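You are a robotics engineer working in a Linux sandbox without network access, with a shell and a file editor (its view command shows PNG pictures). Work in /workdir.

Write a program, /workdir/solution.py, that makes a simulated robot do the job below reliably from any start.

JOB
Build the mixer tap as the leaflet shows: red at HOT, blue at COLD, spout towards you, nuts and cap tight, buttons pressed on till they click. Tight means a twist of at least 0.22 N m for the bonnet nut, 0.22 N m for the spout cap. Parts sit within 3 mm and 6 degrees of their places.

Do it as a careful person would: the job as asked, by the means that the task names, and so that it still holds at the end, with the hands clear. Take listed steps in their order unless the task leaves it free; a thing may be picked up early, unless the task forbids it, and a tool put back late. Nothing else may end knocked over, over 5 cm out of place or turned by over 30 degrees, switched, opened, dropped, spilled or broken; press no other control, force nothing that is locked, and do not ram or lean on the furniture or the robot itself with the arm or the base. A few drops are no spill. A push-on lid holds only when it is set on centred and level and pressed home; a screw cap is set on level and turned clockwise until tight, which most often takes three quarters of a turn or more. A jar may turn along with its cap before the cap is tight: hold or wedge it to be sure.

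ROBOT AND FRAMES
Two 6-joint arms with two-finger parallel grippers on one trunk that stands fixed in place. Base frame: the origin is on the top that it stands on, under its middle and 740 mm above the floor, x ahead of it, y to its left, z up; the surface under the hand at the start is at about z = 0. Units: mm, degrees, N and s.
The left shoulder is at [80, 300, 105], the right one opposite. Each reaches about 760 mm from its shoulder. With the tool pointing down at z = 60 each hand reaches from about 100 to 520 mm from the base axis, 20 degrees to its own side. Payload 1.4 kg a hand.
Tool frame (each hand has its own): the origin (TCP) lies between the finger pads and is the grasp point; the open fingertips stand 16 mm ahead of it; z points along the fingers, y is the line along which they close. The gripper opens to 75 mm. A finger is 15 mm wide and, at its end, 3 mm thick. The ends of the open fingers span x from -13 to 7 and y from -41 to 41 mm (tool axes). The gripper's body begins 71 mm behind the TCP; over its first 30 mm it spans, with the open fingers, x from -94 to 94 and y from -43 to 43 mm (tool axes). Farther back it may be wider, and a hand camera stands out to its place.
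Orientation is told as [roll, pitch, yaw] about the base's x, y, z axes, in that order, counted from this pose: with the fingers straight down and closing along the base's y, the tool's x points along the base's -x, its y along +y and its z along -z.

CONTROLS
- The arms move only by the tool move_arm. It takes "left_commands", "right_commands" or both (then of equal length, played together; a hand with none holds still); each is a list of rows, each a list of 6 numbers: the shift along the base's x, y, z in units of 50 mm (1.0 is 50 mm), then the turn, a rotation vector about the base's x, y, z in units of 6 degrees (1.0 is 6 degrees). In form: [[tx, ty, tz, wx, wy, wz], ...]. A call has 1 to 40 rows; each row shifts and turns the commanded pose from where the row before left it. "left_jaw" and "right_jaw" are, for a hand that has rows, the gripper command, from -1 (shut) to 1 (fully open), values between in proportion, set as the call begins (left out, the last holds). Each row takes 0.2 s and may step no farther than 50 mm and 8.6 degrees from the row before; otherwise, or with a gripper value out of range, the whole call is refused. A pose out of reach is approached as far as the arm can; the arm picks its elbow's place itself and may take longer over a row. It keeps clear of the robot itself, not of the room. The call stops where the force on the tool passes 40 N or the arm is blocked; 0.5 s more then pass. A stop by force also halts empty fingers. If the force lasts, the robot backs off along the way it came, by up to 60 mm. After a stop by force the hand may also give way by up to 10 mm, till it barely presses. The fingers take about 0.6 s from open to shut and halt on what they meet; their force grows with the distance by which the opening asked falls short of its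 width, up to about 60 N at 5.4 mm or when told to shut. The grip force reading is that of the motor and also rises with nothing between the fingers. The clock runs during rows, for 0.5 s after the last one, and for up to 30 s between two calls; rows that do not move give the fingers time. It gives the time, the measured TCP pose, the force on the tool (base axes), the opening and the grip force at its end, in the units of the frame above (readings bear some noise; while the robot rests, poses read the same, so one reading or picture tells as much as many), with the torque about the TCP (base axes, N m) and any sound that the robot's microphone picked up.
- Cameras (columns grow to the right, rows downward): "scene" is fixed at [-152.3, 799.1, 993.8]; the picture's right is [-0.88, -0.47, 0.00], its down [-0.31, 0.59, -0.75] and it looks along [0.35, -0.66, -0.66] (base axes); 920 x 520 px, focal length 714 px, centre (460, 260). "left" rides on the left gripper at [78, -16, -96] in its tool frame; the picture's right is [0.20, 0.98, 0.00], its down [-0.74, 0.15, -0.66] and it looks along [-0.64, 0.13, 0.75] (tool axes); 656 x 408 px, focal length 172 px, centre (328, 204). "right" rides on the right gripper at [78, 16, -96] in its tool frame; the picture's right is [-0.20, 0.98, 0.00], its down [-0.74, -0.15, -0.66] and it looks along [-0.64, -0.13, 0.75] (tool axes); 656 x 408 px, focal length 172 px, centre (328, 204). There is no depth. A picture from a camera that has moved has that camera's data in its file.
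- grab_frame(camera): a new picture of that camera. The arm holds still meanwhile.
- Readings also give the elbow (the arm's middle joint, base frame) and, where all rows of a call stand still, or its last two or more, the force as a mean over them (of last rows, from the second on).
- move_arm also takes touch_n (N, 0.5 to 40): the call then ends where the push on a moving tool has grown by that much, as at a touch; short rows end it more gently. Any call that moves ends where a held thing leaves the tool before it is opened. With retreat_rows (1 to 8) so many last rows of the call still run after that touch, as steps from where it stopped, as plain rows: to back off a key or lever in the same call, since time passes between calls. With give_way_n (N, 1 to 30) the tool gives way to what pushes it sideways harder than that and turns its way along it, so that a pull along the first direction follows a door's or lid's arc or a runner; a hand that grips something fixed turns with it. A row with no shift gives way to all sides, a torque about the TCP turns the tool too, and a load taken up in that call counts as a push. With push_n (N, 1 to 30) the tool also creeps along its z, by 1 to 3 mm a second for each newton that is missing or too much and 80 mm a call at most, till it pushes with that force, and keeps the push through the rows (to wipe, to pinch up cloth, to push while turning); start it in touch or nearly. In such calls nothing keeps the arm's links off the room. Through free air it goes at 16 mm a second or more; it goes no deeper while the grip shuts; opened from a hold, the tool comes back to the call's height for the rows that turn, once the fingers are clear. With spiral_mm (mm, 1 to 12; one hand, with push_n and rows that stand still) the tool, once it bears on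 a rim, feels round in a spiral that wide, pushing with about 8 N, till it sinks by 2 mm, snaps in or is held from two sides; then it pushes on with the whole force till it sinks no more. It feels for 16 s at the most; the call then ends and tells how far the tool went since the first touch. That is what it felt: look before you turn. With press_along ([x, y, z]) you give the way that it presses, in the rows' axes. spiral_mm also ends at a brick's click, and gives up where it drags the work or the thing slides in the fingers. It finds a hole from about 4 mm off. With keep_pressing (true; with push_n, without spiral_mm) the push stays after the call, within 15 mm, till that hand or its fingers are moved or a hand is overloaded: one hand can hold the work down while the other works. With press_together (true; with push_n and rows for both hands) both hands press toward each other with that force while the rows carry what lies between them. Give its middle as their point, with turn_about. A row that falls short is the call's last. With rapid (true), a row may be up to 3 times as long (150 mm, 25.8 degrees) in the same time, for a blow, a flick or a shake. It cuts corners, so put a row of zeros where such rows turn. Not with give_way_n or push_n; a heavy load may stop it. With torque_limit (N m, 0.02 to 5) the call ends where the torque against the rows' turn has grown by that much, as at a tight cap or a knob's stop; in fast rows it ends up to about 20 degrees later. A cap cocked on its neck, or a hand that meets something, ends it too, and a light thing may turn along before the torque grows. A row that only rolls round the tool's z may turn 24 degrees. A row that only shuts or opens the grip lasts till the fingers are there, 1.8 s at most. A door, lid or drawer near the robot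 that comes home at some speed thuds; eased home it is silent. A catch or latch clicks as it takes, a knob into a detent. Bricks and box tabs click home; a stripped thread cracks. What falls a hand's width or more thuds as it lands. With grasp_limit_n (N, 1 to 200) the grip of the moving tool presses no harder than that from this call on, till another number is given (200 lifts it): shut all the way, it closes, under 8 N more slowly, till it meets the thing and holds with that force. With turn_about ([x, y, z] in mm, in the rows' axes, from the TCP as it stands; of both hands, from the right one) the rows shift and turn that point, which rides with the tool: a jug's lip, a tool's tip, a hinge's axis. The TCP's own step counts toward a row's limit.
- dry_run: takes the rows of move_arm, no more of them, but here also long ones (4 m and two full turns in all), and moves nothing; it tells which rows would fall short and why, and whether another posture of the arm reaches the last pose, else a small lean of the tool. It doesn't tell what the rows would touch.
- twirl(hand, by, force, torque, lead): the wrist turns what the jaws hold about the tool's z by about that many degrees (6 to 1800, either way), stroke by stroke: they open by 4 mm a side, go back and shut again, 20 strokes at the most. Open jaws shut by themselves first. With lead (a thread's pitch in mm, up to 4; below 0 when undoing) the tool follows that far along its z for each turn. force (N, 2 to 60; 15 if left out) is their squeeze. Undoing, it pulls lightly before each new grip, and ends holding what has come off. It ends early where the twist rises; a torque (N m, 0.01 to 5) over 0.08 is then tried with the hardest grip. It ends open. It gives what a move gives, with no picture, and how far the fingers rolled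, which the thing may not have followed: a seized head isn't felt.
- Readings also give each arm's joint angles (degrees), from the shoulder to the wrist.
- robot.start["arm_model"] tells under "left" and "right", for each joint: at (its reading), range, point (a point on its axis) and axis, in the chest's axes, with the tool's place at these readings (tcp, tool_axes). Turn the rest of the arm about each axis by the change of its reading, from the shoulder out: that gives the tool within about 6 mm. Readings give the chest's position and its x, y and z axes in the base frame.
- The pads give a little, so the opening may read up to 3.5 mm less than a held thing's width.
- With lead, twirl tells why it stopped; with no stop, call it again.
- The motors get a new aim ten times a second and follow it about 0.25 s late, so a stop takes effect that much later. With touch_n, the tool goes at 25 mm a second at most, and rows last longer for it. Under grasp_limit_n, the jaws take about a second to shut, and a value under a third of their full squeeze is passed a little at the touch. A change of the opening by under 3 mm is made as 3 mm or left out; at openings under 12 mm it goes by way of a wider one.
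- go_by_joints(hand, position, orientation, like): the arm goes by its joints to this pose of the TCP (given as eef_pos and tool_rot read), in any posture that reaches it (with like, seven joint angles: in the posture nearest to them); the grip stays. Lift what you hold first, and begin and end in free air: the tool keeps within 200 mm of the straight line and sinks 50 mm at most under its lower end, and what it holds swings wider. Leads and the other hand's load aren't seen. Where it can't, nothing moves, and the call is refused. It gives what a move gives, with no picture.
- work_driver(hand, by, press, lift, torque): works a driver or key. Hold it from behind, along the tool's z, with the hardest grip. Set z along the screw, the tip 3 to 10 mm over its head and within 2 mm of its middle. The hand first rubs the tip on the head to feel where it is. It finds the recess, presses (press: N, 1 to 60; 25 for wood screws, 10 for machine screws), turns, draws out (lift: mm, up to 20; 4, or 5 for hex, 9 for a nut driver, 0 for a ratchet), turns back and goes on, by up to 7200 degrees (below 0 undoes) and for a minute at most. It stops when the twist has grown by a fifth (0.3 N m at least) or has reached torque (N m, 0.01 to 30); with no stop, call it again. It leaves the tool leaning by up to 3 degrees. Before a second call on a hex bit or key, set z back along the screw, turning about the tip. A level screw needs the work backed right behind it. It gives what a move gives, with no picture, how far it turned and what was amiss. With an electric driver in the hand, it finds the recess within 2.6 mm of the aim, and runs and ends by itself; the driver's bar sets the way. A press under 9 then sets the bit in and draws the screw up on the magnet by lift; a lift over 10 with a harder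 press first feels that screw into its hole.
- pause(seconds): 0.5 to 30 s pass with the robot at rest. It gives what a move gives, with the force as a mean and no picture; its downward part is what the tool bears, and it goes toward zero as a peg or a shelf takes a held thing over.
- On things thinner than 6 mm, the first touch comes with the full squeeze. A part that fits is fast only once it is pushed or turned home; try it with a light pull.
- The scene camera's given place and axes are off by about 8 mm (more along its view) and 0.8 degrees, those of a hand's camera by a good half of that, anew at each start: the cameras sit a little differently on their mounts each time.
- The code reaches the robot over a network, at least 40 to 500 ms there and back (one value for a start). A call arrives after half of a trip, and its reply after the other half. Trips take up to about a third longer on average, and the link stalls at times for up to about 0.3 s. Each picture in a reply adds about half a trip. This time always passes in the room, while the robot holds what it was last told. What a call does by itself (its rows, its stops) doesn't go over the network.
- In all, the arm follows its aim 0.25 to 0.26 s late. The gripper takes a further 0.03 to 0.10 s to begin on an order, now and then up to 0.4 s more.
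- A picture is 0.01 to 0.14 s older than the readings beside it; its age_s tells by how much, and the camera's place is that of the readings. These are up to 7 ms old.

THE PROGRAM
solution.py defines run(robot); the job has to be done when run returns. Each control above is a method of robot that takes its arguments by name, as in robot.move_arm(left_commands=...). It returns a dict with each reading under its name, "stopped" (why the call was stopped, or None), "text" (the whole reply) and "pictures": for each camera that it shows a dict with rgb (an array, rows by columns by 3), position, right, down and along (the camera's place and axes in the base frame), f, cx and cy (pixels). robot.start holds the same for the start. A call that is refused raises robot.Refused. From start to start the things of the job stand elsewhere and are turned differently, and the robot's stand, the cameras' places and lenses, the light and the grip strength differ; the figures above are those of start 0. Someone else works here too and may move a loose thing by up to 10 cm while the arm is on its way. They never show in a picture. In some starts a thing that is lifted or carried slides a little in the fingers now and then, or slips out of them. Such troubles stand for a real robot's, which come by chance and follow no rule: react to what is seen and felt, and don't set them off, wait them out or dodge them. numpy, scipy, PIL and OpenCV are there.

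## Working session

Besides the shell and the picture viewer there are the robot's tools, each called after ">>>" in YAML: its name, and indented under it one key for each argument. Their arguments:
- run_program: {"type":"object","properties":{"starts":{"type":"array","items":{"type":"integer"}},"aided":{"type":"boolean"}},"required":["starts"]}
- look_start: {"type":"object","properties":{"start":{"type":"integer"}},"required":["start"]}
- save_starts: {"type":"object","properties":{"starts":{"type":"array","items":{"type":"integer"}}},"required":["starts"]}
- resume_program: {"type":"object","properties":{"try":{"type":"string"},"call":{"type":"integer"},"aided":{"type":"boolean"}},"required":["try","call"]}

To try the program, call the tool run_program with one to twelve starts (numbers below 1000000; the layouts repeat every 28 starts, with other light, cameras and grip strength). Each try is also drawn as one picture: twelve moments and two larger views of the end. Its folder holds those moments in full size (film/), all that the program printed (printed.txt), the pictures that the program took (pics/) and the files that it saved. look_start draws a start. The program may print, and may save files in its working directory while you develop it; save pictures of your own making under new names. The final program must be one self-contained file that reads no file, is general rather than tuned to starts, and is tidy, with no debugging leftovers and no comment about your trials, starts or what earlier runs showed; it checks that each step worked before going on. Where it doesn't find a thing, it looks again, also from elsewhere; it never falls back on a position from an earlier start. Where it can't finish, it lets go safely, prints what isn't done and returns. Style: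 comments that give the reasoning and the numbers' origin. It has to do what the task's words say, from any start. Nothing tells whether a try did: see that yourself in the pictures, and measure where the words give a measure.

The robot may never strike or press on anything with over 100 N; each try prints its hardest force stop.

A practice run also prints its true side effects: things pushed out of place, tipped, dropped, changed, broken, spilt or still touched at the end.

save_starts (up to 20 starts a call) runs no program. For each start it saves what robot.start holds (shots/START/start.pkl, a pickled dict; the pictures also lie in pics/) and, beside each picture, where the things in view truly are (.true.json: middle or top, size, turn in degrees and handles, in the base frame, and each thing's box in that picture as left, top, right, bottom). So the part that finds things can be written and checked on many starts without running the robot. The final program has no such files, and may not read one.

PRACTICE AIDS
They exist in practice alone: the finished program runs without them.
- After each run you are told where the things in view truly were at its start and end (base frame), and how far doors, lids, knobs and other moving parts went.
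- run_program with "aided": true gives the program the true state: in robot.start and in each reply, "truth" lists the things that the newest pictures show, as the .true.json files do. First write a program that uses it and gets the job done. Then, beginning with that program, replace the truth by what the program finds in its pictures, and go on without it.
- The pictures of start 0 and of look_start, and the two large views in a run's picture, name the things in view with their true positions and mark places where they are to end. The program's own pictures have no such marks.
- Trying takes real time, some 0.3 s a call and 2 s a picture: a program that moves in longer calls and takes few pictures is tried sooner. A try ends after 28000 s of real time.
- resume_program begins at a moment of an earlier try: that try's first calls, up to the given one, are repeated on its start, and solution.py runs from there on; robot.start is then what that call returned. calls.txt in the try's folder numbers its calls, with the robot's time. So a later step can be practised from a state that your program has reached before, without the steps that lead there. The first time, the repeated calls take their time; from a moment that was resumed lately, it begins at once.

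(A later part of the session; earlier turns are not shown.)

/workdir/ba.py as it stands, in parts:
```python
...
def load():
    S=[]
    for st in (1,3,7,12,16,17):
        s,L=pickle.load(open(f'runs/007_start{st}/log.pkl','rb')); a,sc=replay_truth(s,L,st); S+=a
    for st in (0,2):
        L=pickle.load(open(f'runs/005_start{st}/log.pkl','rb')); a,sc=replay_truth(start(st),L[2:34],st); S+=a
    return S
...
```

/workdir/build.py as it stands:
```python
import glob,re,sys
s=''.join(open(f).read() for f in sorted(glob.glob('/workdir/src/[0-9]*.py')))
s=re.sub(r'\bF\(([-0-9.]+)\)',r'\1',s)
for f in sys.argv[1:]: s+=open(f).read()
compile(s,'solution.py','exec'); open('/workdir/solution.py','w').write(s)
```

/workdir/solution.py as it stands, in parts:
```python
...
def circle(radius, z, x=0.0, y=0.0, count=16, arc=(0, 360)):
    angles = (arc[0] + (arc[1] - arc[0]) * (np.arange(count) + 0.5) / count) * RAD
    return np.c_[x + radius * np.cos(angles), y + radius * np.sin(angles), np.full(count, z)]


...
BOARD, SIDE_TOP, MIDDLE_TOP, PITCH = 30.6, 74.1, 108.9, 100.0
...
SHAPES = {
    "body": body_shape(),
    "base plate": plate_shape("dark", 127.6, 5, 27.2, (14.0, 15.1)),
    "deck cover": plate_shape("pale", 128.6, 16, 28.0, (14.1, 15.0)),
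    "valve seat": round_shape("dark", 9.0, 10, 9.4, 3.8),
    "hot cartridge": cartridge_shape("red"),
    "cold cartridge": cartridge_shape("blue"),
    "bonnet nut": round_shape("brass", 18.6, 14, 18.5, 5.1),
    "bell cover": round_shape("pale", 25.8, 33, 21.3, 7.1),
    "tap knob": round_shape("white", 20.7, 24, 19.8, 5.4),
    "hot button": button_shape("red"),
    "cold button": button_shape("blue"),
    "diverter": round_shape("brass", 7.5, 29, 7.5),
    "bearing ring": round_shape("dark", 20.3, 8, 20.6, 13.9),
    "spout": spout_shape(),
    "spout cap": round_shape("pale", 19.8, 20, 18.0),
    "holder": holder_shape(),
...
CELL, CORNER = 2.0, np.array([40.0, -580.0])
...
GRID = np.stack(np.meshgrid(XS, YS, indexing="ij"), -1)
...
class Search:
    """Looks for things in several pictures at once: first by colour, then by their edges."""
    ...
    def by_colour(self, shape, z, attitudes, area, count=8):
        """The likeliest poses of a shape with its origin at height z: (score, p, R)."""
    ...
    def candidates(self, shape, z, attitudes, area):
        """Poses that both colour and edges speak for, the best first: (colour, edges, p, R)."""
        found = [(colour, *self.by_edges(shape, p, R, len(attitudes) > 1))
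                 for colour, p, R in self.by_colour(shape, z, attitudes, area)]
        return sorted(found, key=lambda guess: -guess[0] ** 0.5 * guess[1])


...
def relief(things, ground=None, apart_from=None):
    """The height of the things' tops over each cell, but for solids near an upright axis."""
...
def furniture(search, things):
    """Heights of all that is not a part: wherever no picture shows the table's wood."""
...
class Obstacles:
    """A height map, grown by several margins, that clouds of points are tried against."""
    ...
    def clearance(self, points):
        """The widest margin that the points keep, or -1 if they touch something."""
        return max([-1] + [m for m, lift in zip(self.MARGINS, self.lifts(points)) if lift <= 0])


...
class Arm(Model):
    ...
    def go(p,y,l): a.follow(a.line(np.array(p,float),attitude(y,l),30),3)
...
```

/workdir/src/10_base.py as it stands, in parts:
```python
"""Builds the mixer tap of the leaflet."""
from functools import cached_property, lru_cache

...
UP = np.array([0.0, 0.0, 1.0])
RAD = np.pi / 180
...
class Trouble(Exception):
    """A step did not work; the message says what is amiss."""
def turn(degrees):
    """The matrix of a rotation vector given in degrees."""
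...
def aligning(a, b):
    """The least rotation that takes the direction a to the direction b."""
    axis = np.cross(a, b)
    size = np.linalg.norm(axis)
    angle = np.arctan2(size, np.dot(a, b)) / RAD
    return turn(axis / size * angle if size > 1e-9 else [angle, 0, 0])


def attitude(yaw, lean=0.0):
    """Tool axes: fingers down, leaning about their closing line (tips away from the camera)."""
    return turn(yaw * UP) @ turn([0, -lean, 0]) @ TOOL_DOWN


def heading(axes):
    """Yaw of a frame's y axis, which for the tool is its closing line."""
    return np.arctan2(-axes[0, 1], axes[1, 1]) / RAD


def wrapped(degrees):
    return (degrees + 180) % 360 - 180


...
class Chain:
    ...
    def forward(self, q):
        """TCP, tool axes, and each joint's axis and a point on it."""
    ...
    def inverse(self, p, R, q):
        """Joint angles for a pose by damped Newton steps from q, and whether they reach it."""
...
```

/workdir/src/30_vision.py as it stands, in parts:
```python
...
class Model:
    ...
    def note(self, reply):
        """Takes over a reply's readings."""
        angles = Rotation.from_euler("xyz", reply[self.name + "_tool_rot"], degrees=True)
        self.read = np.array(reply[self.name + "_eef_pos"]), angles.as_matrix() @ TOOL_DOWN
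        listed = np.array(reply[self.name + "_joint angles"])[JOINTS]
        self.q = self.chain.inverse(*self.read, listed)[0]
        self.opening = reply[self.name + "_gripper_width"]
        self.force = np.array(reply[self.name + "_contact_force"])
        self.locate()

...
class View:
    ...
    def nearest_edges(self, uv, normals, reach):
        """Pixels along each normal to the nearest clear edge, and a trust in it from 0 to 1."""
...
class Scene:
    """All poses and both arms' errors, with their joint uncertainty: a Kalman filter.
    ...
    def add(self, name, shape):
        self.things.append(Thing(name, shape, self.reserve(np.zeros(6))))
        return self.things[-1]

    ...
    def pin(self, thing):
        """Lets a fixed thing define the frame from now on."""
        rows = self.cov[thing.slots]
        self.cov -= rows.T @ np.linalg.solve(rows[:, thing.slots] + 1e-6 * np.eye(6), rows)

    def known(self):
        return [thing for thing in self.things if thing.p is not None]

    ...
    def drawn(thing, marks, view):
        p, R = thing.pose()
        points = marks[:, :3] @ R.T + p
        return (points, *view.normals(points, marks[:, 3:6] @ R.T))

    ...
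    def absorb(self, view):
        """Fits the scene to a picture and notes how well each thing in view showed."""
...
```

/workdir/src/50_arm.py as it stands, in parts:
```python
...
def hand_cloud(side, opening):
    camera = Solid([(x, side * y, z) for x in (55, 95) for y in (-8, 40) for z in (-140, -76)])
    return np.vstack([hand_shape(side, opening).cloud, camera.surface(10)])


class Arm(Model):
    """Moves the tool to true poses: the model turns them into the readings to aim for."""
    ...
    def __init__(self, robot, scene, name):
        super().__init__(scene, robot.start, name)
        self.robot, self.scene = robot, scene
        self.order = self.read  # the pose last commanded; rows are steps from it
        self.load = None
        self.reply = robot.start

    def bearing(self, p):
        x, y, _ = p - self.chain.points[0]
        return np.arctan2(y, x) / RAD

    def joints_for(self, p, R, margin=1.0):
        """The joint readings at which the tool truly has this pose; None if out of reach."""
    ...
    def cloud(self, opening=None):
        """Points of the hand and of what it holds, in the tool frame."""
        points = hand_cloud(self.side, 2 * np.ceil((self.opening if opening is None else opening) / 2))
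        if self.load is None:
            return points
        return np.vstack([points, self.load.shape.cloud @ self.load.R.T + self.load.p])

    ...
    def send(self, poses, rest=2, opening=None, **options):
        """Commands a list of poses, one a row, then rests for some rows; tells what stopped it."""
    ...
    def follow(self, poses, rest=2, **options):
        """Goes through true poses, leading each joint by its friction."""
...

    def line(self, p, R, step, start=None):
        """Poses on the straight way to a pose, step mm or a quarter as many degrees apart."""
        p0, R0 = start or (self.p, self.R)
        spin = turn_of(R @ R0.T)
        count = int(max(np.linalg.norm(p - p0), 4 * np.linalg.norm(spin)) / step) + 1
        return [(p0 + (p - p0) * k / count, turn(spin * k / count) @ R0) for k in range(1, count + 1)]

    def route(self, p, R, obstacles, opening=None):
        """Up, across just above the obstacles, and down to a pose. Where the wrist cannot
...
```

```bash
cd /workdir && cat runs/008_start1/log.txt | cut -c1-520; grep -E "^(ff|press)" runs/008_start7/log.txt | cut -c1-200
```

```text
ff [-1.09 -2.2  -0.73] [-1.1  -0.25 -0.08] [-0.01 -0.32  0.41] [ 0.1  -0.22  0.41]
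ff [-0.81 -0.68 -0.47] [ 0.08 -0.38 -0.21] [-0.23 -0.19 -0.64] [-0.33 -0.1  -0.54]
ff [ 0.31 -0.47 -0.06] [0.12 0.59 0.06] [0.42 0.5  0.16] [0.42 0.5  0.16]
ff [-0.21 -0.48 -0.28] [1.18 1.1  0.18] [0.79 0.9  0.1 ] [ 0.69  0.9  -0.01]
ff [ 0.23 -1.1  -0.02] [-0.18 -0.05  0.03] [-0.38 -0.06 -0.85] [-0.48 -0.16 -0.85]
ff [ 0.23 -0.09  0.34] [0.42 0.39 0.22] [0.12 0.19 0.31] [0.03 0.19 0.24]
ff [ 0.79 -0.37 -0.13] [ 0.09 -0.01 -0.84] [-0.01 -0.01 -0.84] [-0.01 -0.11 -0.84]
ff [-1.75  0.8   0.04] [0.44 0.05 0.02] [-0.06  0.34  0.21] [-0.06  0.34  0.21]
plain [-1.51  0.92 -1.02] [-1.52  0.81 -1.04] [-1.52  0.81 -1.04] [-1.52  0.72 -1.04]
plain [-0.47  0.76 -0.06] [-0.47  0.76 -0.06] [-0.36  0.86  0.04] [-0.36  0.86  0.04]
plain [-1.56  0.28  2.04] [-1.36  0.28  1.74] [-1.35  0.19  1.66] [-1.35  0.09  1.56]
plain [ 0.96  0.79 -0.06] [0.96 0.79 0.04] [1.06 0.89 0.04] [1.06 0.69 0.14]
plain [-0.59  0.17  0.08] [-0.6   0.16  0.05] [-0.7   0.16  0.05] [-0.7   0.06  0.05]
plain [ 1.05  0.43 -1.28] [ 1.05  0.43 -1.18] [ 1.15  0.53 -1.08] [ 1.25  0.53 -0.98]
plain [-1.66 -0.62 -0.09] [-1.66 -0.62 -0.19] [-1.76 -0.62 -0.19] [-1.76 -0.62 -0.19]
plain [-0.22  0.26 -0.76] [ 0.17  0.27 -0.38] [ 0.27  0.37 -0.3 ] [ 0.37  0.37 -0.2 ]
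dither [-1.08 -0.14  1.51] [-0.48  0.05  0.41] [-0.27 -0.15 -0.26] [-0.17 -0.15 -0.18]
dither [ 0.74  0.07 -0.32] [ 0.55 -0.01  0.02] [-0.45 -0.42 -0.56] [-0.45 -0.33 -0.56]
dither [-0.2  -0.48  0.24] [-0.4  -0.29  0.44] [ 0.39 -0.27  0.73] [ 0.29 -0.28  0.63]
dither [ 0.45 -0.14 -0.46] [-0.85 -0.25  0.25] [-0.35 -0.33  0.66] [-0.35 -0.43  0.56]
dither [-0.87 -0.62  0.31] [-0.87 -0.23  0.61] [-0.07 -0.41  1.  ] [ 0.03 -0.31  1.1 ]
dither [ 1.17 -0.29  0.25] [-0.32 -1.66  0.01] [-0.42 -1.18  0.29] [-0.42 -1.18  0.29]
dither [-0.64 -0.95  0.3 ] [-0.84 -0.56 -0.1 ] [-0.74 -0.27  0.58] [-0.84 -0.37  0.58]
dither [ 0.13 -0.53  0.49] [-0.26 -0.73  0.33] [-1.16 -1.52 -0.17] [-1.26 -1.53 -0.17]
press 5 None read [-0.84 -1.31  5.48] seen [-0.85 -1.21  5.3 ] F [ 0.1 -0.2  0. ] [-0.04, -0.01, 0.01] slack [ 0.07 -0.03  0.03 -0.04  0.15  0.08]
press 2 None read [-0.23 -0.65  2.8 ] seen [-0.07 -0.82  2.65] F [-0.4  0.2  0.9] [-0.01, 0.02, -0.04] slack [-0.05 -0.03  0.03 -0.02  0.11  0.04]
press 0 None read [-0.23 -0.67  1.18] seen [ 0.09 -0.71  1.26] F [-0.4 -0.3  0.9] [-0.01, 0.01, 0.02] slack [-0.04 -0.06  0.   -0.03  0.12  0.03]
press -2 None read [-0.52 -0.    0.6 ] seen [ 0.02 -0.76  0.53] F [1.4 0.3 5.6] [-0.05, 0.07, -0.04] slack [-0.17 -0.02 -0.05  0.01  0.11  0.01]
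press -4 None read [-0.32 -0.68  0.01] seen [ 0.02 -0.77  0.53] F [ 2.8  1.2 13.3] [-0.02, 0.04, 0.05] slack [-0.01 -0.09 -0.01 -0.    0.11  0.07]
press -7 None read [-0.82 -0.28 -0.49] seen [-0.02 -0.87  0.54] F [ 3.3 -0.1 19.1] [-0.04, 0.1, 0.05] slack [-0.16 -0.15 -0.05 -0.01  0.09  0.03]
press -10 None read [-1.61 -0.97 -1.85] seen [ 0.01 -0.93  0.56] F [ 2.7 -0.6 23.5] [-0.04, 0.09, 0.05] slack [-0.2  -0.28 -0.22  0.03 -0.03  0.04]
press -14 None read [-2.49 -1.46 -3.09] seen [ 0.02 -0.99  0.58] F [ 2.7 -1.  28.7] [-0.06, 0.02, 0.12] slack [-0.21 -0.41 -0.45  0.13 -0.05 -0.03]
press -18 None read [-3.59 -1.61 -5.91] seen [-0.16 -1.08  0.58] F [ 3.4 -1.4 31.6] [-0.04, 0.17, 0.02] slack [-0.26 -0.95 -0.52  0.15 -0.06 -0.01]
press -10 None read [-1.12 -0.18 -1.07] seen [ 0.03 -0.93  0.58] F [ 2.5 -1.4 22. ] [0.0, 0.05, 0.02] slack [-0.24 -0.33  0.    0.   -0.07  0.01]
press -4 None read [-0.52  0.01  0.1 ] seen [ 0.01 -0.89  0.55] F [ 1.  -1.3 10.1] [0.01, 0.05, 0.0] slack [-0.27 -0.16  0.07 -0.06 -0.05 -0.03]
press 0 None read [-0.51 -0.26  0.84] seen [ 0.02 -0.8   0.84] F [-1.  -0.6 -1.5] [-0.02, -0.01, -0.02] slack [-0.11 -0.02  0.02 -0.16  0.08  0.06]
press 5 None read [-1.01 -0.54  4.47] seen [-0.35 -0.99  3.92] F [-0.1 -0.4 -1.4] [0.03, 0.02, -0.01] slack [-0.07  0.04  0.09 -0.26  0.08  0.09]
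push 5 [-0.63 -0.    0.28] [1.3 0.  8.1] 2.0 None t: 222.6
left_eef_pos: [399.3, 296.2, 130.0]
left_tool_rot: [-0.6, -0.4, 0.4]
left_contact_force: [-0.2, 0.3, 1.1]
left_mean force: [0.03, 0.07, 0.2]
left_ft_torque: [0.01, -0.01, -0.02]
left_gripper_width: 74.9
left_finger_force: 0.0
left_joint angles: [0.3, 24.8, 0.0, 73.1, 81.7, 89.4, 0.7]
left_e
 after [-0.63 -0.    0.28] [ 0.3 -0.5  5.4]
push 10 [ 1.29 -0.41  0.06] [-0.5  0.   7.5] 1.9000000000000057 None t: 227.3
left_eef_pos: [399.3, 296.2, 130.0]
left_tool_rot: [-0.6, -0.4, 0.4]
left_contact_force: [-0.2, 0.5, 0.0]
left_mean force: [0.17, 0.12, -0.26]
left_ft_torque: [0.0, -0.05, -0.02]
left_gripper_width: 74.9
left_finger_force: 0.1
left_joint angles: [0.3, 24.8, 0.0, 73.1, 81.7, 89.4, 0.7]
left_
 after [ 1.29 -0.41  0.06] [-1.4 -0.6  7.2]
push 20 [-1.3  -1.48 -1.05] [ 2.9 -0.1 21.1] 2.0 None t: 232.1
left_eef_pos: [399.3, 296.2, 130.0]
left_tool_rot: [-0.6, -0.4, 0.4]
left_contact_force: [-0.4, -0.5, 0.1]
left_mean force: [-0.14, 0.05, 0.04]
left_ft_torque: [0.01, -0.01, -0.01]
left_gripper_width: 74.9
left_finger_force: 0.0
left_joint angles: [0.3, 24.8, 0.0, 73.1, 81.7, 89.4, 0.7]
lef
 after [-1.3  -1.48 -1.05] [ 2.7 -1.4 21.1]
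[-1.3  -0.48 -6.42]
touch stopped in row 1 (right hand): the force on the tool changed by as much as was asked; the commanded pose now lies on the row's line, as far along as the tool got [-1.   -0.38  0.88] [-0.4  0.3  2.5] t: 236.2
left_eef_pos: [399.3, 296.1, 130.0]
left_tool_rot: [-0.6, -0.4, 0.4]
left_contact_force: [0.2, 0.3, 0.1]
left_ft_torque: [-0.03, -0.02, 0.0]
left_gripper_width: 74.9
left_finger_force: 0.1
left_joint angles: [0.3, 24.8, 0.0, 73.1, 81.7, 89.4, 0.7]
left_elbow: [191.1, 298.9, 345.0]
right_eef_pos: [323.2, -135.1, 46.4]
right_tool_rot: [-0.5, -2.4, 0.1]
right_contact_force: [-0.4, 0.3, 2.5]

[-0.53 -0.82 -1.1 ]
ff [-0.07 -1.53  0.07] [-0.27 -0.94 -0.64] [ 0.73 -0.14  0.45] [ 0.73 -0.04  0.45]
ff [-0.94 -0.51 -0.09] [ 0.36 -0.5  -0.28] [-0.04 -0.01 -0.29] [ 0.06 -0.21 -0.28]
ff [-0.55 -0.3  -0.5 ] [-0.75 -0.4  -0.49] [-0.85 -0.4  -0.49] [-0.85 -0.4  -0.59]
ff [-0.13 -0.06 -0.16] [0.77 0.04 0.03] [ 0.17 -0.17 -0.06] [ 0.27 -0.07 -0.06]
ff [-0.05 -0.47 -0.83] [ 0.55  0.22 -0.04] [0.65 0.23 0.16] [0.65 0.23 0.26]
ff [-0.19 -2.06 -0.1 ] [0.41 0.12 0.57] [ 0.51 -0.08  0.47] [ 0.51 -0.08  0.37]
ff [-0.58 -0.72 -0.41] [-0.58 -0.62 -0.41] [-0.48 -0.33 -0.22] [-0.38 -0.23 -0.12]
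ff [-0.98 -0.39  0.15] [ 0.12 -0.58  0.15] [ 0.22 -0.57  0.26] [ 0.32 -0.47  0.36]
press 5 None read [ 0.93 -1.21  5.86] seen [ 1.01 -1.36  5.92] F [0.1 1.  0.6] [-0.04, -0.01, 0.01] slack [ 0.12 -0.12  0.12 -0.14  0.34  0.15]
press 2 None read [1.13 0.15 2.56] seen [ 1.92 -0.9   2.2 ] F [-1.3 -0.6  0.8] [0.0, 0.02, 0.0] slack [-0.09 -0.06  0.12 -0.19  0.27  0.11]
press 0 None read [ 1.43 -0.44  1.59] seen [ 1.74 -1.    1.33] F [-0.4  0.2  0.6] [-0.04, 0.01, -0.03] slack [-0.01 -0.06  0.03 -0.09  0.33  0.08]
press -2 None read [ 1.02 -0.56  0.57] seen [ 1.48 -1.15  0.61] F [ 2.6 -0.1  8.9] [-0.03, 0.03, 0.0] slack [-0.05 -0.11  0.07 -0.09  0.26  0.06]
press -4 None read [ 1.03 -0.46  0.08] seen [ 1.46 -1.14  0.61] F [-0.1 -0.9  9.6] [-0.01, 0.0, 0.0] slack [ 0.   -0.21  0.08 -0.08  0.33  0.09]
press -7 None read [ 0.52 -0.27 -0.52] seen [ 1.48 -1.21  0.62] F [ 3.3  0.2 19.9] [-0.01, 0.03, 0.05] slack [-0.14 -0.29  0.01 -0.05  0.26  0.09]
press -10 None read [-0.27 -0.58 -1.4 ] seen [ 1.48 -1.24  0.61] F [ 3.  -0.2 23.3] [-0.01, 0.07, 0.05] slack [-0.23 -0.33 -0.11 -0.08  0.17  0.07]
press -14 None read [-1.27 -1.19 -2.98] seen [ 1.47 -1.21  0.64] F [ 3.  -0.5 28.7] [-0.05, 0.04, 0.06] slack [-0.19 -0.49 -0.32 -0.02  0.14  0.07]
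press -18 None read [-2.26 -1.32 -5.96] seen [ 1.38 -1.31  0.59] F [ 4.5  0.1 33.8] [-0.06, 0.11, 0.02] slack [-0.26 -0.93 -0.52  0.15  0.11  0.04]
press -10 None read [-0.18 -0.68 -1.31] seen [ 1.42 -1.27  0.66] F [ 1.2 -0.2 23.8] [-0.08, 0.1, 0.02] slack [-0.22 -0.38 -0.06 -0.04  0.11  0.05]
press -4 None read [ 0.82 -0.16 -0.01] seen [ 1.51 -1.25  0.6 ] F [-0.5 -0.7 10.7] [0.06, -0.05, -0.03] slack [-0.18 -0.25  0.14 -0.15  0.15  0.11]
press 0 None read [0.62 0.04 0.88] seen [ 1.5  -1.24  0.63] F [-0.8 -1.   1.5] [0.02, -0.02, -0.01] slack [-0.21 -0.02  0.01 -0.13  0.13  0.06]
press 5 None read [ 1.13 -0.11  5.77] seen [ 2.05 -0.95  5.3 ] F [-0.5 -0.5 -0.8] [0.01, 0.01, 0.02] slack [-0.18 -0.02  0.13 -0.29  0.16  0.05]
```

```bash
cd /workdir
python3 - <<'E'
s=open('src/50_arm.py').read()
s=s.replace('''        self.load = None
''','''        self.in_step = False    # whether that is known exactly: a stop leaves it anywhere near
        self.load = None
''',1)
s=s.replace('''                self.order = self.read
                return reply["stopped"] or "out of reach"
''','''                self.order, self.in_step = self.read, False
                if self.load and self.finger_force < 2:
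                    raise Trouble(f"the {self.load.name} slipped out of the fingers")
                return reply["stopped"] or "out of reach"
''')
s=s.replace('''    def line(self''','''    def go(self, poses, **options):
        """Follows poses through free air; where the arm ends up then tells what was commanded."""
        stopped = self.follow(poses, **options)
        if stopped:
            raise Trouble(f"the {self.name} hand was stopped on its way: {stopped}")
        missed = self.q - self.joints_for(*poses[-1], margin=-9)
        ordered = self.chain.inverse(*self.order, self.q)[0]
        self.order = self.chain.forward(ordered + missed * (0.3 if self.in_step else 0.9))[:2]
        self.in_step = True

    def settle(self, p, R, within=0.5, tries=3):
        """Corrects the pose until the fingertips are near enough to it."""
        for _ in range(tries):
            off = self.p - p + 12 * (self.R - R)[:, 2]
            if np.linalg.norm(off * (1, 1, 0.6)) < within:
                break
            self.go(self.line(p, R, 15))

    def line(self''')
open('src/50_arm.py','w').write(s)
s=open('src/30_vision.py').read()
s=s.replace('''        self.force = np''','''        self.finger_force = reply[self.name + "_finger_force"]
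        self.force = np''')
open('src/30_vision.py','w').write(s)
E
cat > src/60_job.py <<'E'


# ---------------------------------------------------------------------------- the job

class Kind(NamedTuple):
    """How a kind of part is found, held and mounted; lengths in mm, heights over its foot."""
    stands: float    # height of its foot as it is laid out
    width: float     # between the fingers
    tips: float      # height of the fingertips: low enough to hold, high enough to let it in
    lean: float      # degrees that the hand may lean and still hold it well
    entry: float     # height of its foot over the table as it meets its post
    home: float      # and when it is in its place
    let_go: float    # and when the fingers can take it no farther
    headings: tuple = (0,)  # to try in the search; a round part needs but one


LONG, POINTED = tuple(range(0, 180, 4)), tuple(range(0, 360, 4))
KINDS = {  # in the order of the search: large and plain things first
    "base plate": Kind(14, 55, -3, 25, 109, 30.6, 35, LONG),
    "deck cover": Kind(0, 58, 4, 25, 109, 35.6, 30, LONG),
    "spout": Kind(8, 41, 4, 30, 109, 59, 50, POINTED),
    "bell cover": Kind(0, 52, 8, 25, 112, 51, 45),
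    "tap knob": Kind(0, 42, 5, 35, 112, 88, 75),
    "spout cap": Kind(0, 40, 3, 0, 109, 97, 95),
    "bonnet nut": Kind(0, 38, 2.5, 0, 112, 64, 62),
    "bearing ring": Kind(0, 41, 1.5, 15, 109, 51, 45),
    "hot cartridge": Kind(6, 10, 34, 35, 74, 46, 42),
    "cold cartridge": Kind(6, 10, 34, 35, 74, 46, 42),
    "diverter": Kind(6, 15, 16, 35, 109, 80, 95),
    "hot button": Kind(0, 20, 5, 10, 122, 115, 117),
    "cold button": Kind(0, 20, 5, 10, 122, 115, 117),
    "valve seat": Kind(0, 19, 4.5, 10, 74, 36, 70.7),
}
HOT, MIDDLE, COLD = PITCH, 0.0, -PITCH
LEAFLET = [("base plate", MIDDLE), ("deck cover", MIDDLE),
           ("valve seat", HOT), ("valve seat", COLD), ("hot cartridge", HOT), ("cold cartridge", COLD),
           ("bonnet nut", HOT), ("bonnet nut", COLD), ("bell cover", HOT), ("bell cover", COLD),
           ("tap knob", HOT), ("tap knob", COLD), ("hot button", HOT), ("cold button", COLD),
           ("diverter", MIDDLE), ("bearing ring", MIDDLE), ("spout", MIDDLE),
           ("bearing ring", MIDDLE), ("spout cap", MIDDLE)]

# Places (x, y, z), yaws and leans from which the hands' cameras cover the table, well above
# the tallest post; the last of each is where that hand waits while the other one works.
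ROUNDS = {
    "right": [((330, -200, 155), 0, 5), ((330, -90, 155), 45, 8), ((400, -20, 150), 25, 25),
              ((220, -60, 150), 20, 0), ((190, -220, 150), 10, 0), ((210, -370, 150), -20, 0),
              ((340, -370, 150), -15, 5), ((450, -340, 150), -10, 20), ((430, -190, 155), 10, 20),
              ((230, -300, 160), 0, 3)],
    "left": [((470, 170, 140), -10, 20), ((330, 200, 140), 0, 5), ((300, 60, 140), -50, 10),
             ((200, 190, 140), -10, 0), ((210, 410, 165), 30, 3)],
}


def grasp_pose(kind, p, yaw, lean):
    """The tool's pose for holding a part that stands at p, with the pads' last 5 mm on its axis."""
    R = attitude(yaw, lean)
    height = kind.tips + 5 * np.cos(lean * RAD) + 7 * np.sin(lean * RAD)  # a tip is 14 mm wide
    return p + height * UP - 11 * R[:, 2], R


class Job:
    def __init__(self, robot):
        self.scene = Scene()
        self.right, self.left = (Arm(robot, self.scene, name) for name in ("right", "left"))
        self.body = self.scene.add("body", SHAPES["body"])
        self.body.loose = False
        self.parts = [self.scene.add(name, SHAPES[name]) for name, _ in LEAFLET]
        self.holder = self.scene.add("holder", SHAPES["holder"])
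        self.ground = None

    # ------------------------------------------------------------------------ looking round

    def standing(self, but=None):
        return [thing for thing in self.scene.known() if thing.hand is None and thing is not but]

    def obstacles(self, but=None, apart_from=None):
        return Obstacles(relief(self.standing(but), self.ground, apart_from))

    def survey(self):
        scene, views = self.scene, []
        for arm in (self.right, self.left):
            arm.go(arm.line(np.r_[arm.p[:2] - (15, 0), 150], attitude(0, 8), 30), rest=0)
            for place, yaw, lean in ROUNDS[arm.name]:
                arm.go(arm.line(np.array(place, float), attitude(yaw, lean), 35), rest=3)
                views.append(arm.look())
                if self.body.p is None:
                    self.find_body(views[-1])
            if self.body.p is None:
                raise Trouble("the tap's body is not to be seen")
        scene.pin(self.body)
        for _ in range(2):  # each part that is found places the cameras better for the rest
            for view in views:
                scene.absorb(view)
            search = Search(scene, views)
            for name in KINDS:
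                for part in self.parts:
                    if part.name == name and part.p is None:
                        self.find(part, search)
        for arm in (self.right, self.left):
            arm.note(arm.reply)
        self.ground = furniture(search, self.standing())

    def find_body(self, view):
        """The red and the blue label tell roughly where the body is; its edges do the rest."""
        headings = [turn(angle * UP) for angle in range(-45, 46, 3)]
        found = Search(self.scene, [view]).by_colour(self.body.shape, 0, headings, 1.0)
        if found and found[0][0] > 0.6:
            self.scene.put(self.body, *found[0][1:], (25, 25, 0, 0, 0, 6))
            self.scene.absorb(view)

    def find(self, part, search):
        kind = KINDS[part.name]
        area = relief(self.standing(part)) < kind.stands + 3
        found = search.candidates(part.shape, kind.stands, [turn(a * UP) for a in kind.headings], area)
        if found and found[0][0] > 0.45 and found[0][1] > 0.33:
            self.scene.put(part, *found[0][2:], (2, 2, 0.2, 0, 0, 1))
        return part.p is not None

    # ------------------------------------------------------------------------ planning

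    def holds(self, arm, kind, p, heights, yaws, lean, obstacles, spare):
        """The cheapest yaw at which the hand fits round a part at p and reaches all the heights."""
        options = []
        for yaw, cost in yaws:
            at, R = grasp_pose(kind, p, yaw, lean)
            room = obstacles.clearance(hand_cloud(arm.side, min(75, kind.width + spare)) @ R.T + at)
            if room >= 0:
                options.append((cost + 60 / (room + 1.5) + abs(wrapped(yaw - arm.bearing(p))) / 20, yaw))
        for cost, yaw in sorted(options):
            at, R = grasp_pose(kind, p, yaw, lean)
            if all(arm.joints_for(at + up * UP, R, margin=3) is not None for up in heights):
                return cost, yaw
        return None

    def plan(self, arm, part, p, R, rise):
        """The cheapest way for a hand to take a part and set it down at the pose p, R,
        coming from so many mm above: (cost, lean, yaw at the taking, yaw at the setting down)."""
        kind, best = KINDS[part.name], None
        here, there = self.obstacles(part), self.obstacles(part, p)
        top = part.shape.cloud[:, 2].max() - kind.tips + 8
        for lean in range(0, int(kind.lean) + 1, 5):
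            if best and best[0] < lean / 2:
                break
            if kind.headings == (0,):
                choices = [(range(-120, 151, 15), range(-120, 151, 15))]
            else:
                turns = (90, -90) if kind.headings == LONG else range(-30, 31, 10)
                goals = (heading(R), heading(R) + 180) if kind.headings == LONG else (heading(R),)
                choices = [([heading(part.R) + by], [goal + by]) for by in turns for goal in goals]
            for takes, puts in choices:
                take = self.holds(arm, kind, part.p, (0, top), [(yaw, 0) for yaw in takes], lean, here, 10)
                put = take and self.holds(arm, kind, p, (0, rise), [(yaw, 0) for yaw in puts], lean, there, 8)
                if put and (best is None or take[0] + put[0] + lean / 2 < best[0]):
                    best = (take[0] + put[0] + lean / 2, lean, take[1], put[1])
        return best

    def relay_spot(self, part):
        """A clear spot on the table between the two arms."""
        free = (relief(self.standing(part), self.ground) == 0).astype(np.uint8)
        room = cv2.distanceTransform(free, cv2.DIST_L2, 5) * CELL
        merit = np.minimum(room, 55) - 0.25 * np.linalg.norm(GRID - (240, 0), axis=2)
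        return np.r_[GRID[np.unravel_index(merit.argmax(), merit.shape)], 0]

    # ------------------------------------------------------------------------ taking

    def travel(self, arm, p, R, opening=None):
        arm.go(arm.route(p, R, self.obstacles(), opening), rest=2, opening=opening)

    def park(self, arm):
        place, yaw, lean = ROUNDS[arm.name][-1]
        if np.linalg.norm(arm.p - place) > 20:
            self.travel(arm, np.array(place, float), attitude(yaw, lean))

    def take(self, arm, part, lean, yaw):
        kind, scene = KINDS[part.name], self.scene
        yaw -= heading(part.R)

        def pose(up=0.0):
            return grasp_pose(kind, part.p + up * UP, yaw + heading(part.R), lean)

        top = part.shape.cloud[:, 2].max() - kind.tips + 8
        room = self.obstacles(part)
        for spare in (22, 16, 10):
            opening = min(75, kind.width + spare)
            if room.clearance(hand_cloud(arm.side, opening) @ pose()[1].T + pose()[0]) >= 5:
                break
        self.travel(arm, *pose(top), opening)
        arm.look()
        if (part.support or 0) < 0.4:
            part.p = None
            raise Trouble(f"the {part.name} is not where it was")
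        arm.settle(*pose(top), within=1.5)
        arm.go(arm.line(*pose(1.5), 10))
        arm.look()
        arm.settle(*pose())
        p, R = (part.p - arm.p) @ arm.R, arm.R.T @ part.R
        arm.send([], rest=5, opening=0, grasp_limit_n=40)
        if abs(arm.opening + 1.5 - kind.width) > 4:
            raise Trouble(f"the fingers did not close on the {part.name}")
        # The pads centre the part and square it to themselves.
        R = aligning(R[:, 2], R[:, 2] * (1, 0, 1)) @ R
        if kind.headings == LONG:
            R = aligning(R[:, 0], np.array([0, np.sign(R[1, 0]), 0])) @ R
        scene.put(part, p * (1, 0, 1), R, (1, 0.4, 0.6, 0.5, 1.5, 0.7), arm)
        arm.load = part
        arm.go(arm.line(arm.p + 15 * UP, arm.R, 6), rest=1)
        arm.look()

    def over(self, arm, yaw, lean, p, R):
        """The tool's pose that brings the part it holds to the pose p, R."""
        part, tool = arm.load, attitude(yaw, lean)
        tool = aligning(tool @ part.R[:, 2], UP) @ tool
        if KINDS[part.name].headings != (0,):
            off = wrapped(heading(R) - heading(tool @ part.R))
            tool = turn(wrapped(2 * off) / 2 * UP) @ tool
        return p - tool @ part.p, tool

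    def let_go(self, arm):
        part = arm.load
        p, R = part.pose()
        arm.load = None
        arm.send([], rest=4, opening=min(75, KINDS[part.name].width + 10))
        self.scene.put(part, p, R, (1, 1, 2, 1, 1, 1))

    def withdraw(self, arm, part):
        top = (part.shape.cloud @ part.R.T + part.p)[:, 2].max()
        up = max(8, top + 10 - (arm.p + 16 * arm.R[:, 2])[2])
        arm.go(arm.line(arm.p + up * UP, arm.R, 10))

    def relay(self, part):
        spot = self.relay_spot(part)
        plans = [(self.plan(arm, part, spot, part.R, 15), arm) for arm in (self.left, self.right)]
        plans = [(plan, arm) for plan, arm in plans if plan]
        if not plans:
            raise Trouble(f"neither hand can take the {part.name}")
        (_, lean, take, put), arm = min(plans, key=lambda pair: pair[0])
        self.park(self.left if arm is self.right else self.right)
        self.take(arm, part, lean, take)
        self.travel(arm, *self.over(arm, put, lean, spot + 8 * UP, part.R))
        arm.look()
        arm.settle(*self.over(arm, put, lean, spot + 3 * UP, part.R))
        arm.follow(arm.line(*self.over(arm, put, lean, spot - 0.3 * UP, part.R), 2))
        self.let_go(arm)
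        self.scene.put(part, part.p * (1, 1, 0), turn(heading(part.R) * UP), (2, 2, 0, 0, 0, 1))
        self.withdraw(arm, part)
        arm.look()
        self.park(self.left)

    # ------------------------------------------------------------------------ mounting

    def mount(self, part, post):
        kind, arm, body = KINDS[part.name], self.right, self.body
        axis = body.p + body.R @ (0, post, 0)
        rise = kind.entry + 5 - kind.let_go
        plan = self.plan(arm, part, axis + kind.let_go * UP, body.R, rise)
        if plan is None:
            self.relay(part)
            plan = self.plan(arm, part, axis + kind.let_go * UP, body.R, rise)
        if plan is None:
            raise Trouble(f"the hand finds no way to mount the {part.name}")
        _, lean, take, put = plan
        self.take(arm, part, lean, take)

        def pose(z, aside=(0, 0)):
            return self.over(arm, put, lean, axis + (*aside, z), body.R)

        def foot():
            return part.pose()[0] - axis

        def align(z, aside=(0, 0)):
            for _ in range(5):
                arm.look()
                if np.linalg.norm((foot() - (*aside, z)) * (1, 1, 0.3)) < 0.45:
                    break
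                arm.settle(*pose(z, aside), within=0.3, tries=2)

        self.travel(arm, *pose(kind.entry + 8))
        gates = [kind.entry] + ([SIDE_TOP] if kind.headings == LONG or part.name == "bonnet nut" else [])
        for gate in gates:
            if foot()[2] > gate + 12:
                arm.follow(arm.line(*pose(gate + 3), 5), touch_n=10)
            for aside in [(0, 0), (0, 0), (1.2, 0), (-1.2, 0), (0, 1.2), (0, -1.2)]:
                align(gate + 3, aside)
                depth = max(gate - 6, kind.let_go)
                arm.follow(arm.line(*pose(depth, aside), 2), touch_n=8)
                arm.look()
                if foot()[2] < max(gate - 3.5, depth + 1):
                    break
                arm.go(arm.line(*pose(gate + 3, aside), 4))
        if foot()[2] > kind.let_go + 1:
            arm.follow(arm.line(*pose(kind.let_go), 5), touch_n=12)
            arm.look()
        if part.name in ("bonnet nut", "spout cap"):
            for _ in range(3):
                arm.load = None
                arm.call("twirl", hand=arm.name, by=720, force=25, torque=0.35, lead=1.5)
                arm.order, arm.in_step = arm.read, False
                if "twist" in arm.reply["text"]:
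                    break
            self.scene.put(part, *part.pose(), (1, 1, 3, 1, 1, 1))
        else:
            self.let_go(arm)
        if part.name in ("valve seat", "diverter", "base plate"):
            self.scene.put(part, axis + kind.home * UP, turn(heading(part.R) * UP), (1, 1, 5, 1, 1, 1))
        part.loose = False
        self.withdraw(arm, part)
        arm.look()


def run(robot):
    job = Job(robot)
    job.survey()
    for part, (name, post) in zip(job.parts, LEAFLET):
        job.mount(part, post)
E
sed -i 's/^from functools import cached_property, lru_cache/from functools import cached_property, lru_cache\nfrom typing import NamedTuple/' src/10_base.py
cat > hook.py <<'E'


# ---- development hook (not part of the final program)
import pickle, time as _time, sys as _sys, traceback as _tb, os as _os
F_LOG = open("log.txt", "w", buffering=1)
np.set_printoptions(suppress=True, precision=1, linewidth=200, legacy="1.25")
def log(*a): print(*a, file=F_LOG)
DEV = dict(job=None, n=0, part=None, t0=_time.time())
_os.makedirs("ov", exist_ok=True)
def _who():
    f = _sys._getframe(2); names = []
    while f and len(names) < 2:
        if f.f_code.co_name not in ("send", "follow", "call", "_w", "go", "<lambda>"): names.append(f.f_code.co_name)
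        f = f.f_back
    return "/".join(names[::-1])
def _rel(p):
    j = DEV["job"]
    return (p - j.body.p) @ j.body.R if j and j.body.p is not None else p
def _tilt(R): return np.array([R[0, 2], R[1, 2]]) / RAD
_call, _look, _plan, _init, _mount, _run = Arm.call, Arm.look, Job.plan, Job.__init__, Job.mount, run
def call(self, control, **k):
    r = _call(self, control, **k)
    extra = [l for l in r["text"].split("\n") if not l.startswith(("left_", "right_", "t:", "chest"))]
    o = {a: (round(b, 2) if isinstance(b, float) else b) for a, b in k.items() if "commands" not in a}
    log(f"  {r['t']:.0f} {self.name[0]} {_who()} {len(k.get(self.name + '_commands', []))}", o or "", "tcp", _rel(self.p), "F", self.force, f"w {self.opening} g {self.finger_force}", *(["foot", _rel(self.load.pose()[0])] if self.load else []), *[e[:330] for e in extra])
    return r
def look(self):
    v = _look(self); DEV["n"] += 1; t = self.load or DEV["part"]
    weak = {x.name: round(x.support, 2) for x, m in v.sight.items() if x.support < .45 and len(m) > 15}
    log(f"  LOOK {DEV['n']} {_who()}", *([t.name, "sup", t.support and round(t.support, 2), "at", _rel(t.pose()[0]), "tilt", _tilt(t.pose()[1]), "hd", round(heading(t.pose()[1]), 1)] + (["inhand", t.p] if t.hand else []) if t is not None and t.p is not None else []), weak or "")
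    im = cv2.resize(v.rgb, None, fx=2, fy=2, interpolation=cv2.INTER_CUBIC); im = (255 * (im / 255) ** 0.75).astype(np.uint8)
    for th, m in v.sight.items():
        _, uv, n = Scene.drawn(th, m, v); off, tr = v.nearest_edges(uv, n, 1.5)
        for (u, w), ok in zip((uv + .5) * 2 - .5, (np.abs(off) < .9) & (tr > .3)):
            cv2.circle(im, (int(round(u * 8)), int(round(w * 8))), 5, (0, 255, 0) if ok else (255, 0, 255), -1, cv2.LINE_AA, 3)
    cv2.imwrite(f"ov/{DEV['n']}.jpg", im[::-1, ::-1, ::-1], [cv2.IMWRITE_JPEG_QUALITY, 92])
    pickle.dump(dict(rgb=v.rgb, eye=v.eye, axes=v.axes, focal=v.focal, centre=v.centre, q=v.q, tool=(self.p, self.R), opening=v.opening,
                     things=[(x.name, *x.pose(), x.hand is not None, v.sight.get(x), x.support) for x in self.scene.known()]), open(f"ov/{DEV['n']}.pkl", "wb"))
    return v
def plan(self, arm, part, *a, **k):
    r = _plan(self, arm, part, *a, **k); log("  PLAN", arm.name, part.name, part.p, r and np.array(r[:4], float)); return r
def init(self, robot):
    _init(self, robot); DEV["job"] = self
def mount(self, part, post):
    DEV["part"] = part; log(f"== {part.name} {post} real {_time.time() - DEV['t0']:.0f}s"); return _mount(self, part, post)
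Arm.call, Arm.look, Job.plan, Job.__init__, Job.mount = call, look, plan, init, mount
def run(robot):
    try: _run(robot)
    except Exception: log(_tb.format_exc())
    j = DEV["job"]
    if j.ground is not None: cv2.imwrite("ground.png", np.clip(relief(j.standing(), j.ground) * 2, 0, 255)[::-1, ::-1])
    log("END", [(t.name, _rel(t.pose()[0])) for t in j.parts if t.p is not None])
E
python3 build.py hook.py
```

```text
(no output)
```

>>> run_program:
  starts: [1,3]

```text
start 1: the program ran to its end; ended at 897 s after 518 calls; force stops 0; side effects: none; picture: runs/009_start1/film.png
truly, at the start (base frame, mm): base plate middle [318.0, 114.0, 17.0], turned 0.0 degrees; deck cover middle [315.0, 19.0, 8.0], turned 8.0 degrees; valve seat middle [172.0, -108.0, 5.0], turned -110.0 degrees; hot cartridge middle [211.0, 229.0, 39.0], turned -99.0 degrees; bell cover middle [426.0, -231.0, 17.0], turned -81.0 degrees; tap knob middle [393.0, 181.0, 12.0], turned -92.0 degrees; bearing ring middle [157.0, -196.0, 4.0], turned -58.0 degrees; valve seat middle [233.0, -123.0, 5.0], turned -88.0 degrees; cold cartridge middle [309.0, 214.0, 39.0], turned -99.0 degrees; bell cover middle [420.0, -318.0, 17.0], turned -82.0 degrees; tap knob middle [525.0, 136.0, 12.0], turned -109.0 degrees; bearing ring middle [179.0, -360.0, 4.0], turned -92.0 degrees; spout middle [423.0, -414.0, 40.0], turned -80.0 degrees; bonnet nut middle [447.0, -79.0, 7.0], turned -121.0 degrees; hot button middle [238.0, -170.0, 6.0], turned -89.0 degrees; bonnet nut middle [414.0, -154.0, 7.0], turned -65.0 degrees
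truly, at the end (base frame, mm): base plate middle [324.0, -190.0, 33.0], turned 90.0 degrees; deck cover middle [324.0, -190.0, 43.0], turned 90.0 degrees; hot cartridge middle [323.0, -90.0, 81.0], turned -127.0 degrees; bell cover middle [426.0, -231.0, 17.0], turned -81.0 degrees; tap knob middle [393.0, 181.0, 12.0], turned -92.0 degrees; bearing ring middle [157.0, -196.0, 4.0], turned -58.0 degrees; cold cartridge middle [323.0, -290.0, 81.0], turned -161.0 degrees; bell cover middle [416.0, -347.0, 17.0], turned -83.0 degrees; tap knob middle [525.0, 136.0, 12.0], turned -109.0 degrees; bearing ring middle [179.0, -360.0, 4.0], turned -92.0 degrees; diverter middle [262.0, 224.0, 21.0], turned -98.0 degrees; spout middle [423.0, -414.0, 40.0], turned -80.0 degrees; bonnet nut middle [323.0, -290.0, 72.0], turned 46.0 degrees; hot button middle [238.0, -170.0, 6.0], turned -89.0 degrees; bonnet nut middle [323.0, -90.0, 72.0], turned -40.0 degrees; cold button middle [229.0, -217.0, 6.0], turned -108.0 degrees
[ WARN:0@854.294] global loadsave.cpp:1063 imwrite_ Unsupported depth image for selected encoder is fallbacked to CV_8U.

start 3: the program ran to its end; ended at 1190 s after 706 calls; force stops 0; side effects: none; picture: runs/009_start3/film.png
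truly, at the start (base frame, mm): base plate middle [339.0, 107.0, 17.0], turned 0.0 degrees; deck cover middle [282.0, 23.0, 8.0], turned 5.0 degrees; valve seat middle [175.0, -45.0, 5.0], turned -88.0 degrees; hot cartridge middle [213.0, 229.0, 39.0], turned -96.0 degrees; bell cover middle [423.0, -228.0, 17.0], turned -88.0 degrees; tap knob middle [378.0, 180.0, 12.0], turned -93.0 degrees; bearing ring middle [158.0, -227.0, 4.0], turned -98.0 degrees; valve seat middle [247.0, -109.0, 5.0], turned -89.0 degrees; cold cartridge middle [312.0, 219.0, 39.0], turned -96.0 degrees; bell cover middle [417.0, -300.0, 17.0], turned -84.0 degrees; tap knob middle [595.0, 165.0, 12.0], turned -65.0 degrees; bearing ring middle [224.0, -315.0, 4.0], turned -117.0 degrees; diverter middle [262.0, 224.0, 21.0], turned -96.0 degrees; spout middle [387.0, -383.0, 40.0], turned -92.0 degrees; bonnet nut middle [453.0, -65.0, 7.0], turned -113.0 degrees; hot button middle [208.0, -130.0, 6.0], turned -65.0 degrees
truly, at the end (base frame, mm): base plate middle [324.0, -190.0, 33.0], turned 90.0 degrees; deck cover middle [323.0, -191.0, 43.0], turned 90.0 degrees; bell cover middle [323.0, -90.0, 68.0], turned -74.0 degrees; tap knob middle [323.0, -90.0, 96.0], turned -108.0 degrees; bearing ring middle [158.0, -227.0, 4.0], turned -98.0 degrees; bell cover middle [323.0, -289.0, 68.0], turned -54.0 degrees; tap knob middle [324.0, -290.0, 96.0], turned -178.0 degrees; bearing ring middle [245.0, 0.0, 4.0], turned 18.0 degrees; diverter middle [323.0, -190.0, 95.0], turned -111.0 degrees; spout middle [387.0, -383.0, 40.0], turned -92.0 degrees; hot button middle [323.0, -90.0, 115.0], turned -116.0 degrees; cold button middle [324.0, -289.0, 115.0], turned 97.0 degrees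; spout cap middle [138.0, -392.0, 11.0], turned -116.0 degrees; wooden rest middle [327.0, 110.0, 7.0], turned -91.0 degrees; buffer middle [278.0, 310.0, 21.0], turned 0.0 degrees; drilled block middle [264.0, 227.0, 8.0], turned -96.0 degrees
[ WARN:0@1109.384] global loadsave.cpp:1063 imwrite_ Unsupported depth image for selected encoder is fallbacked to CV_8U.
```

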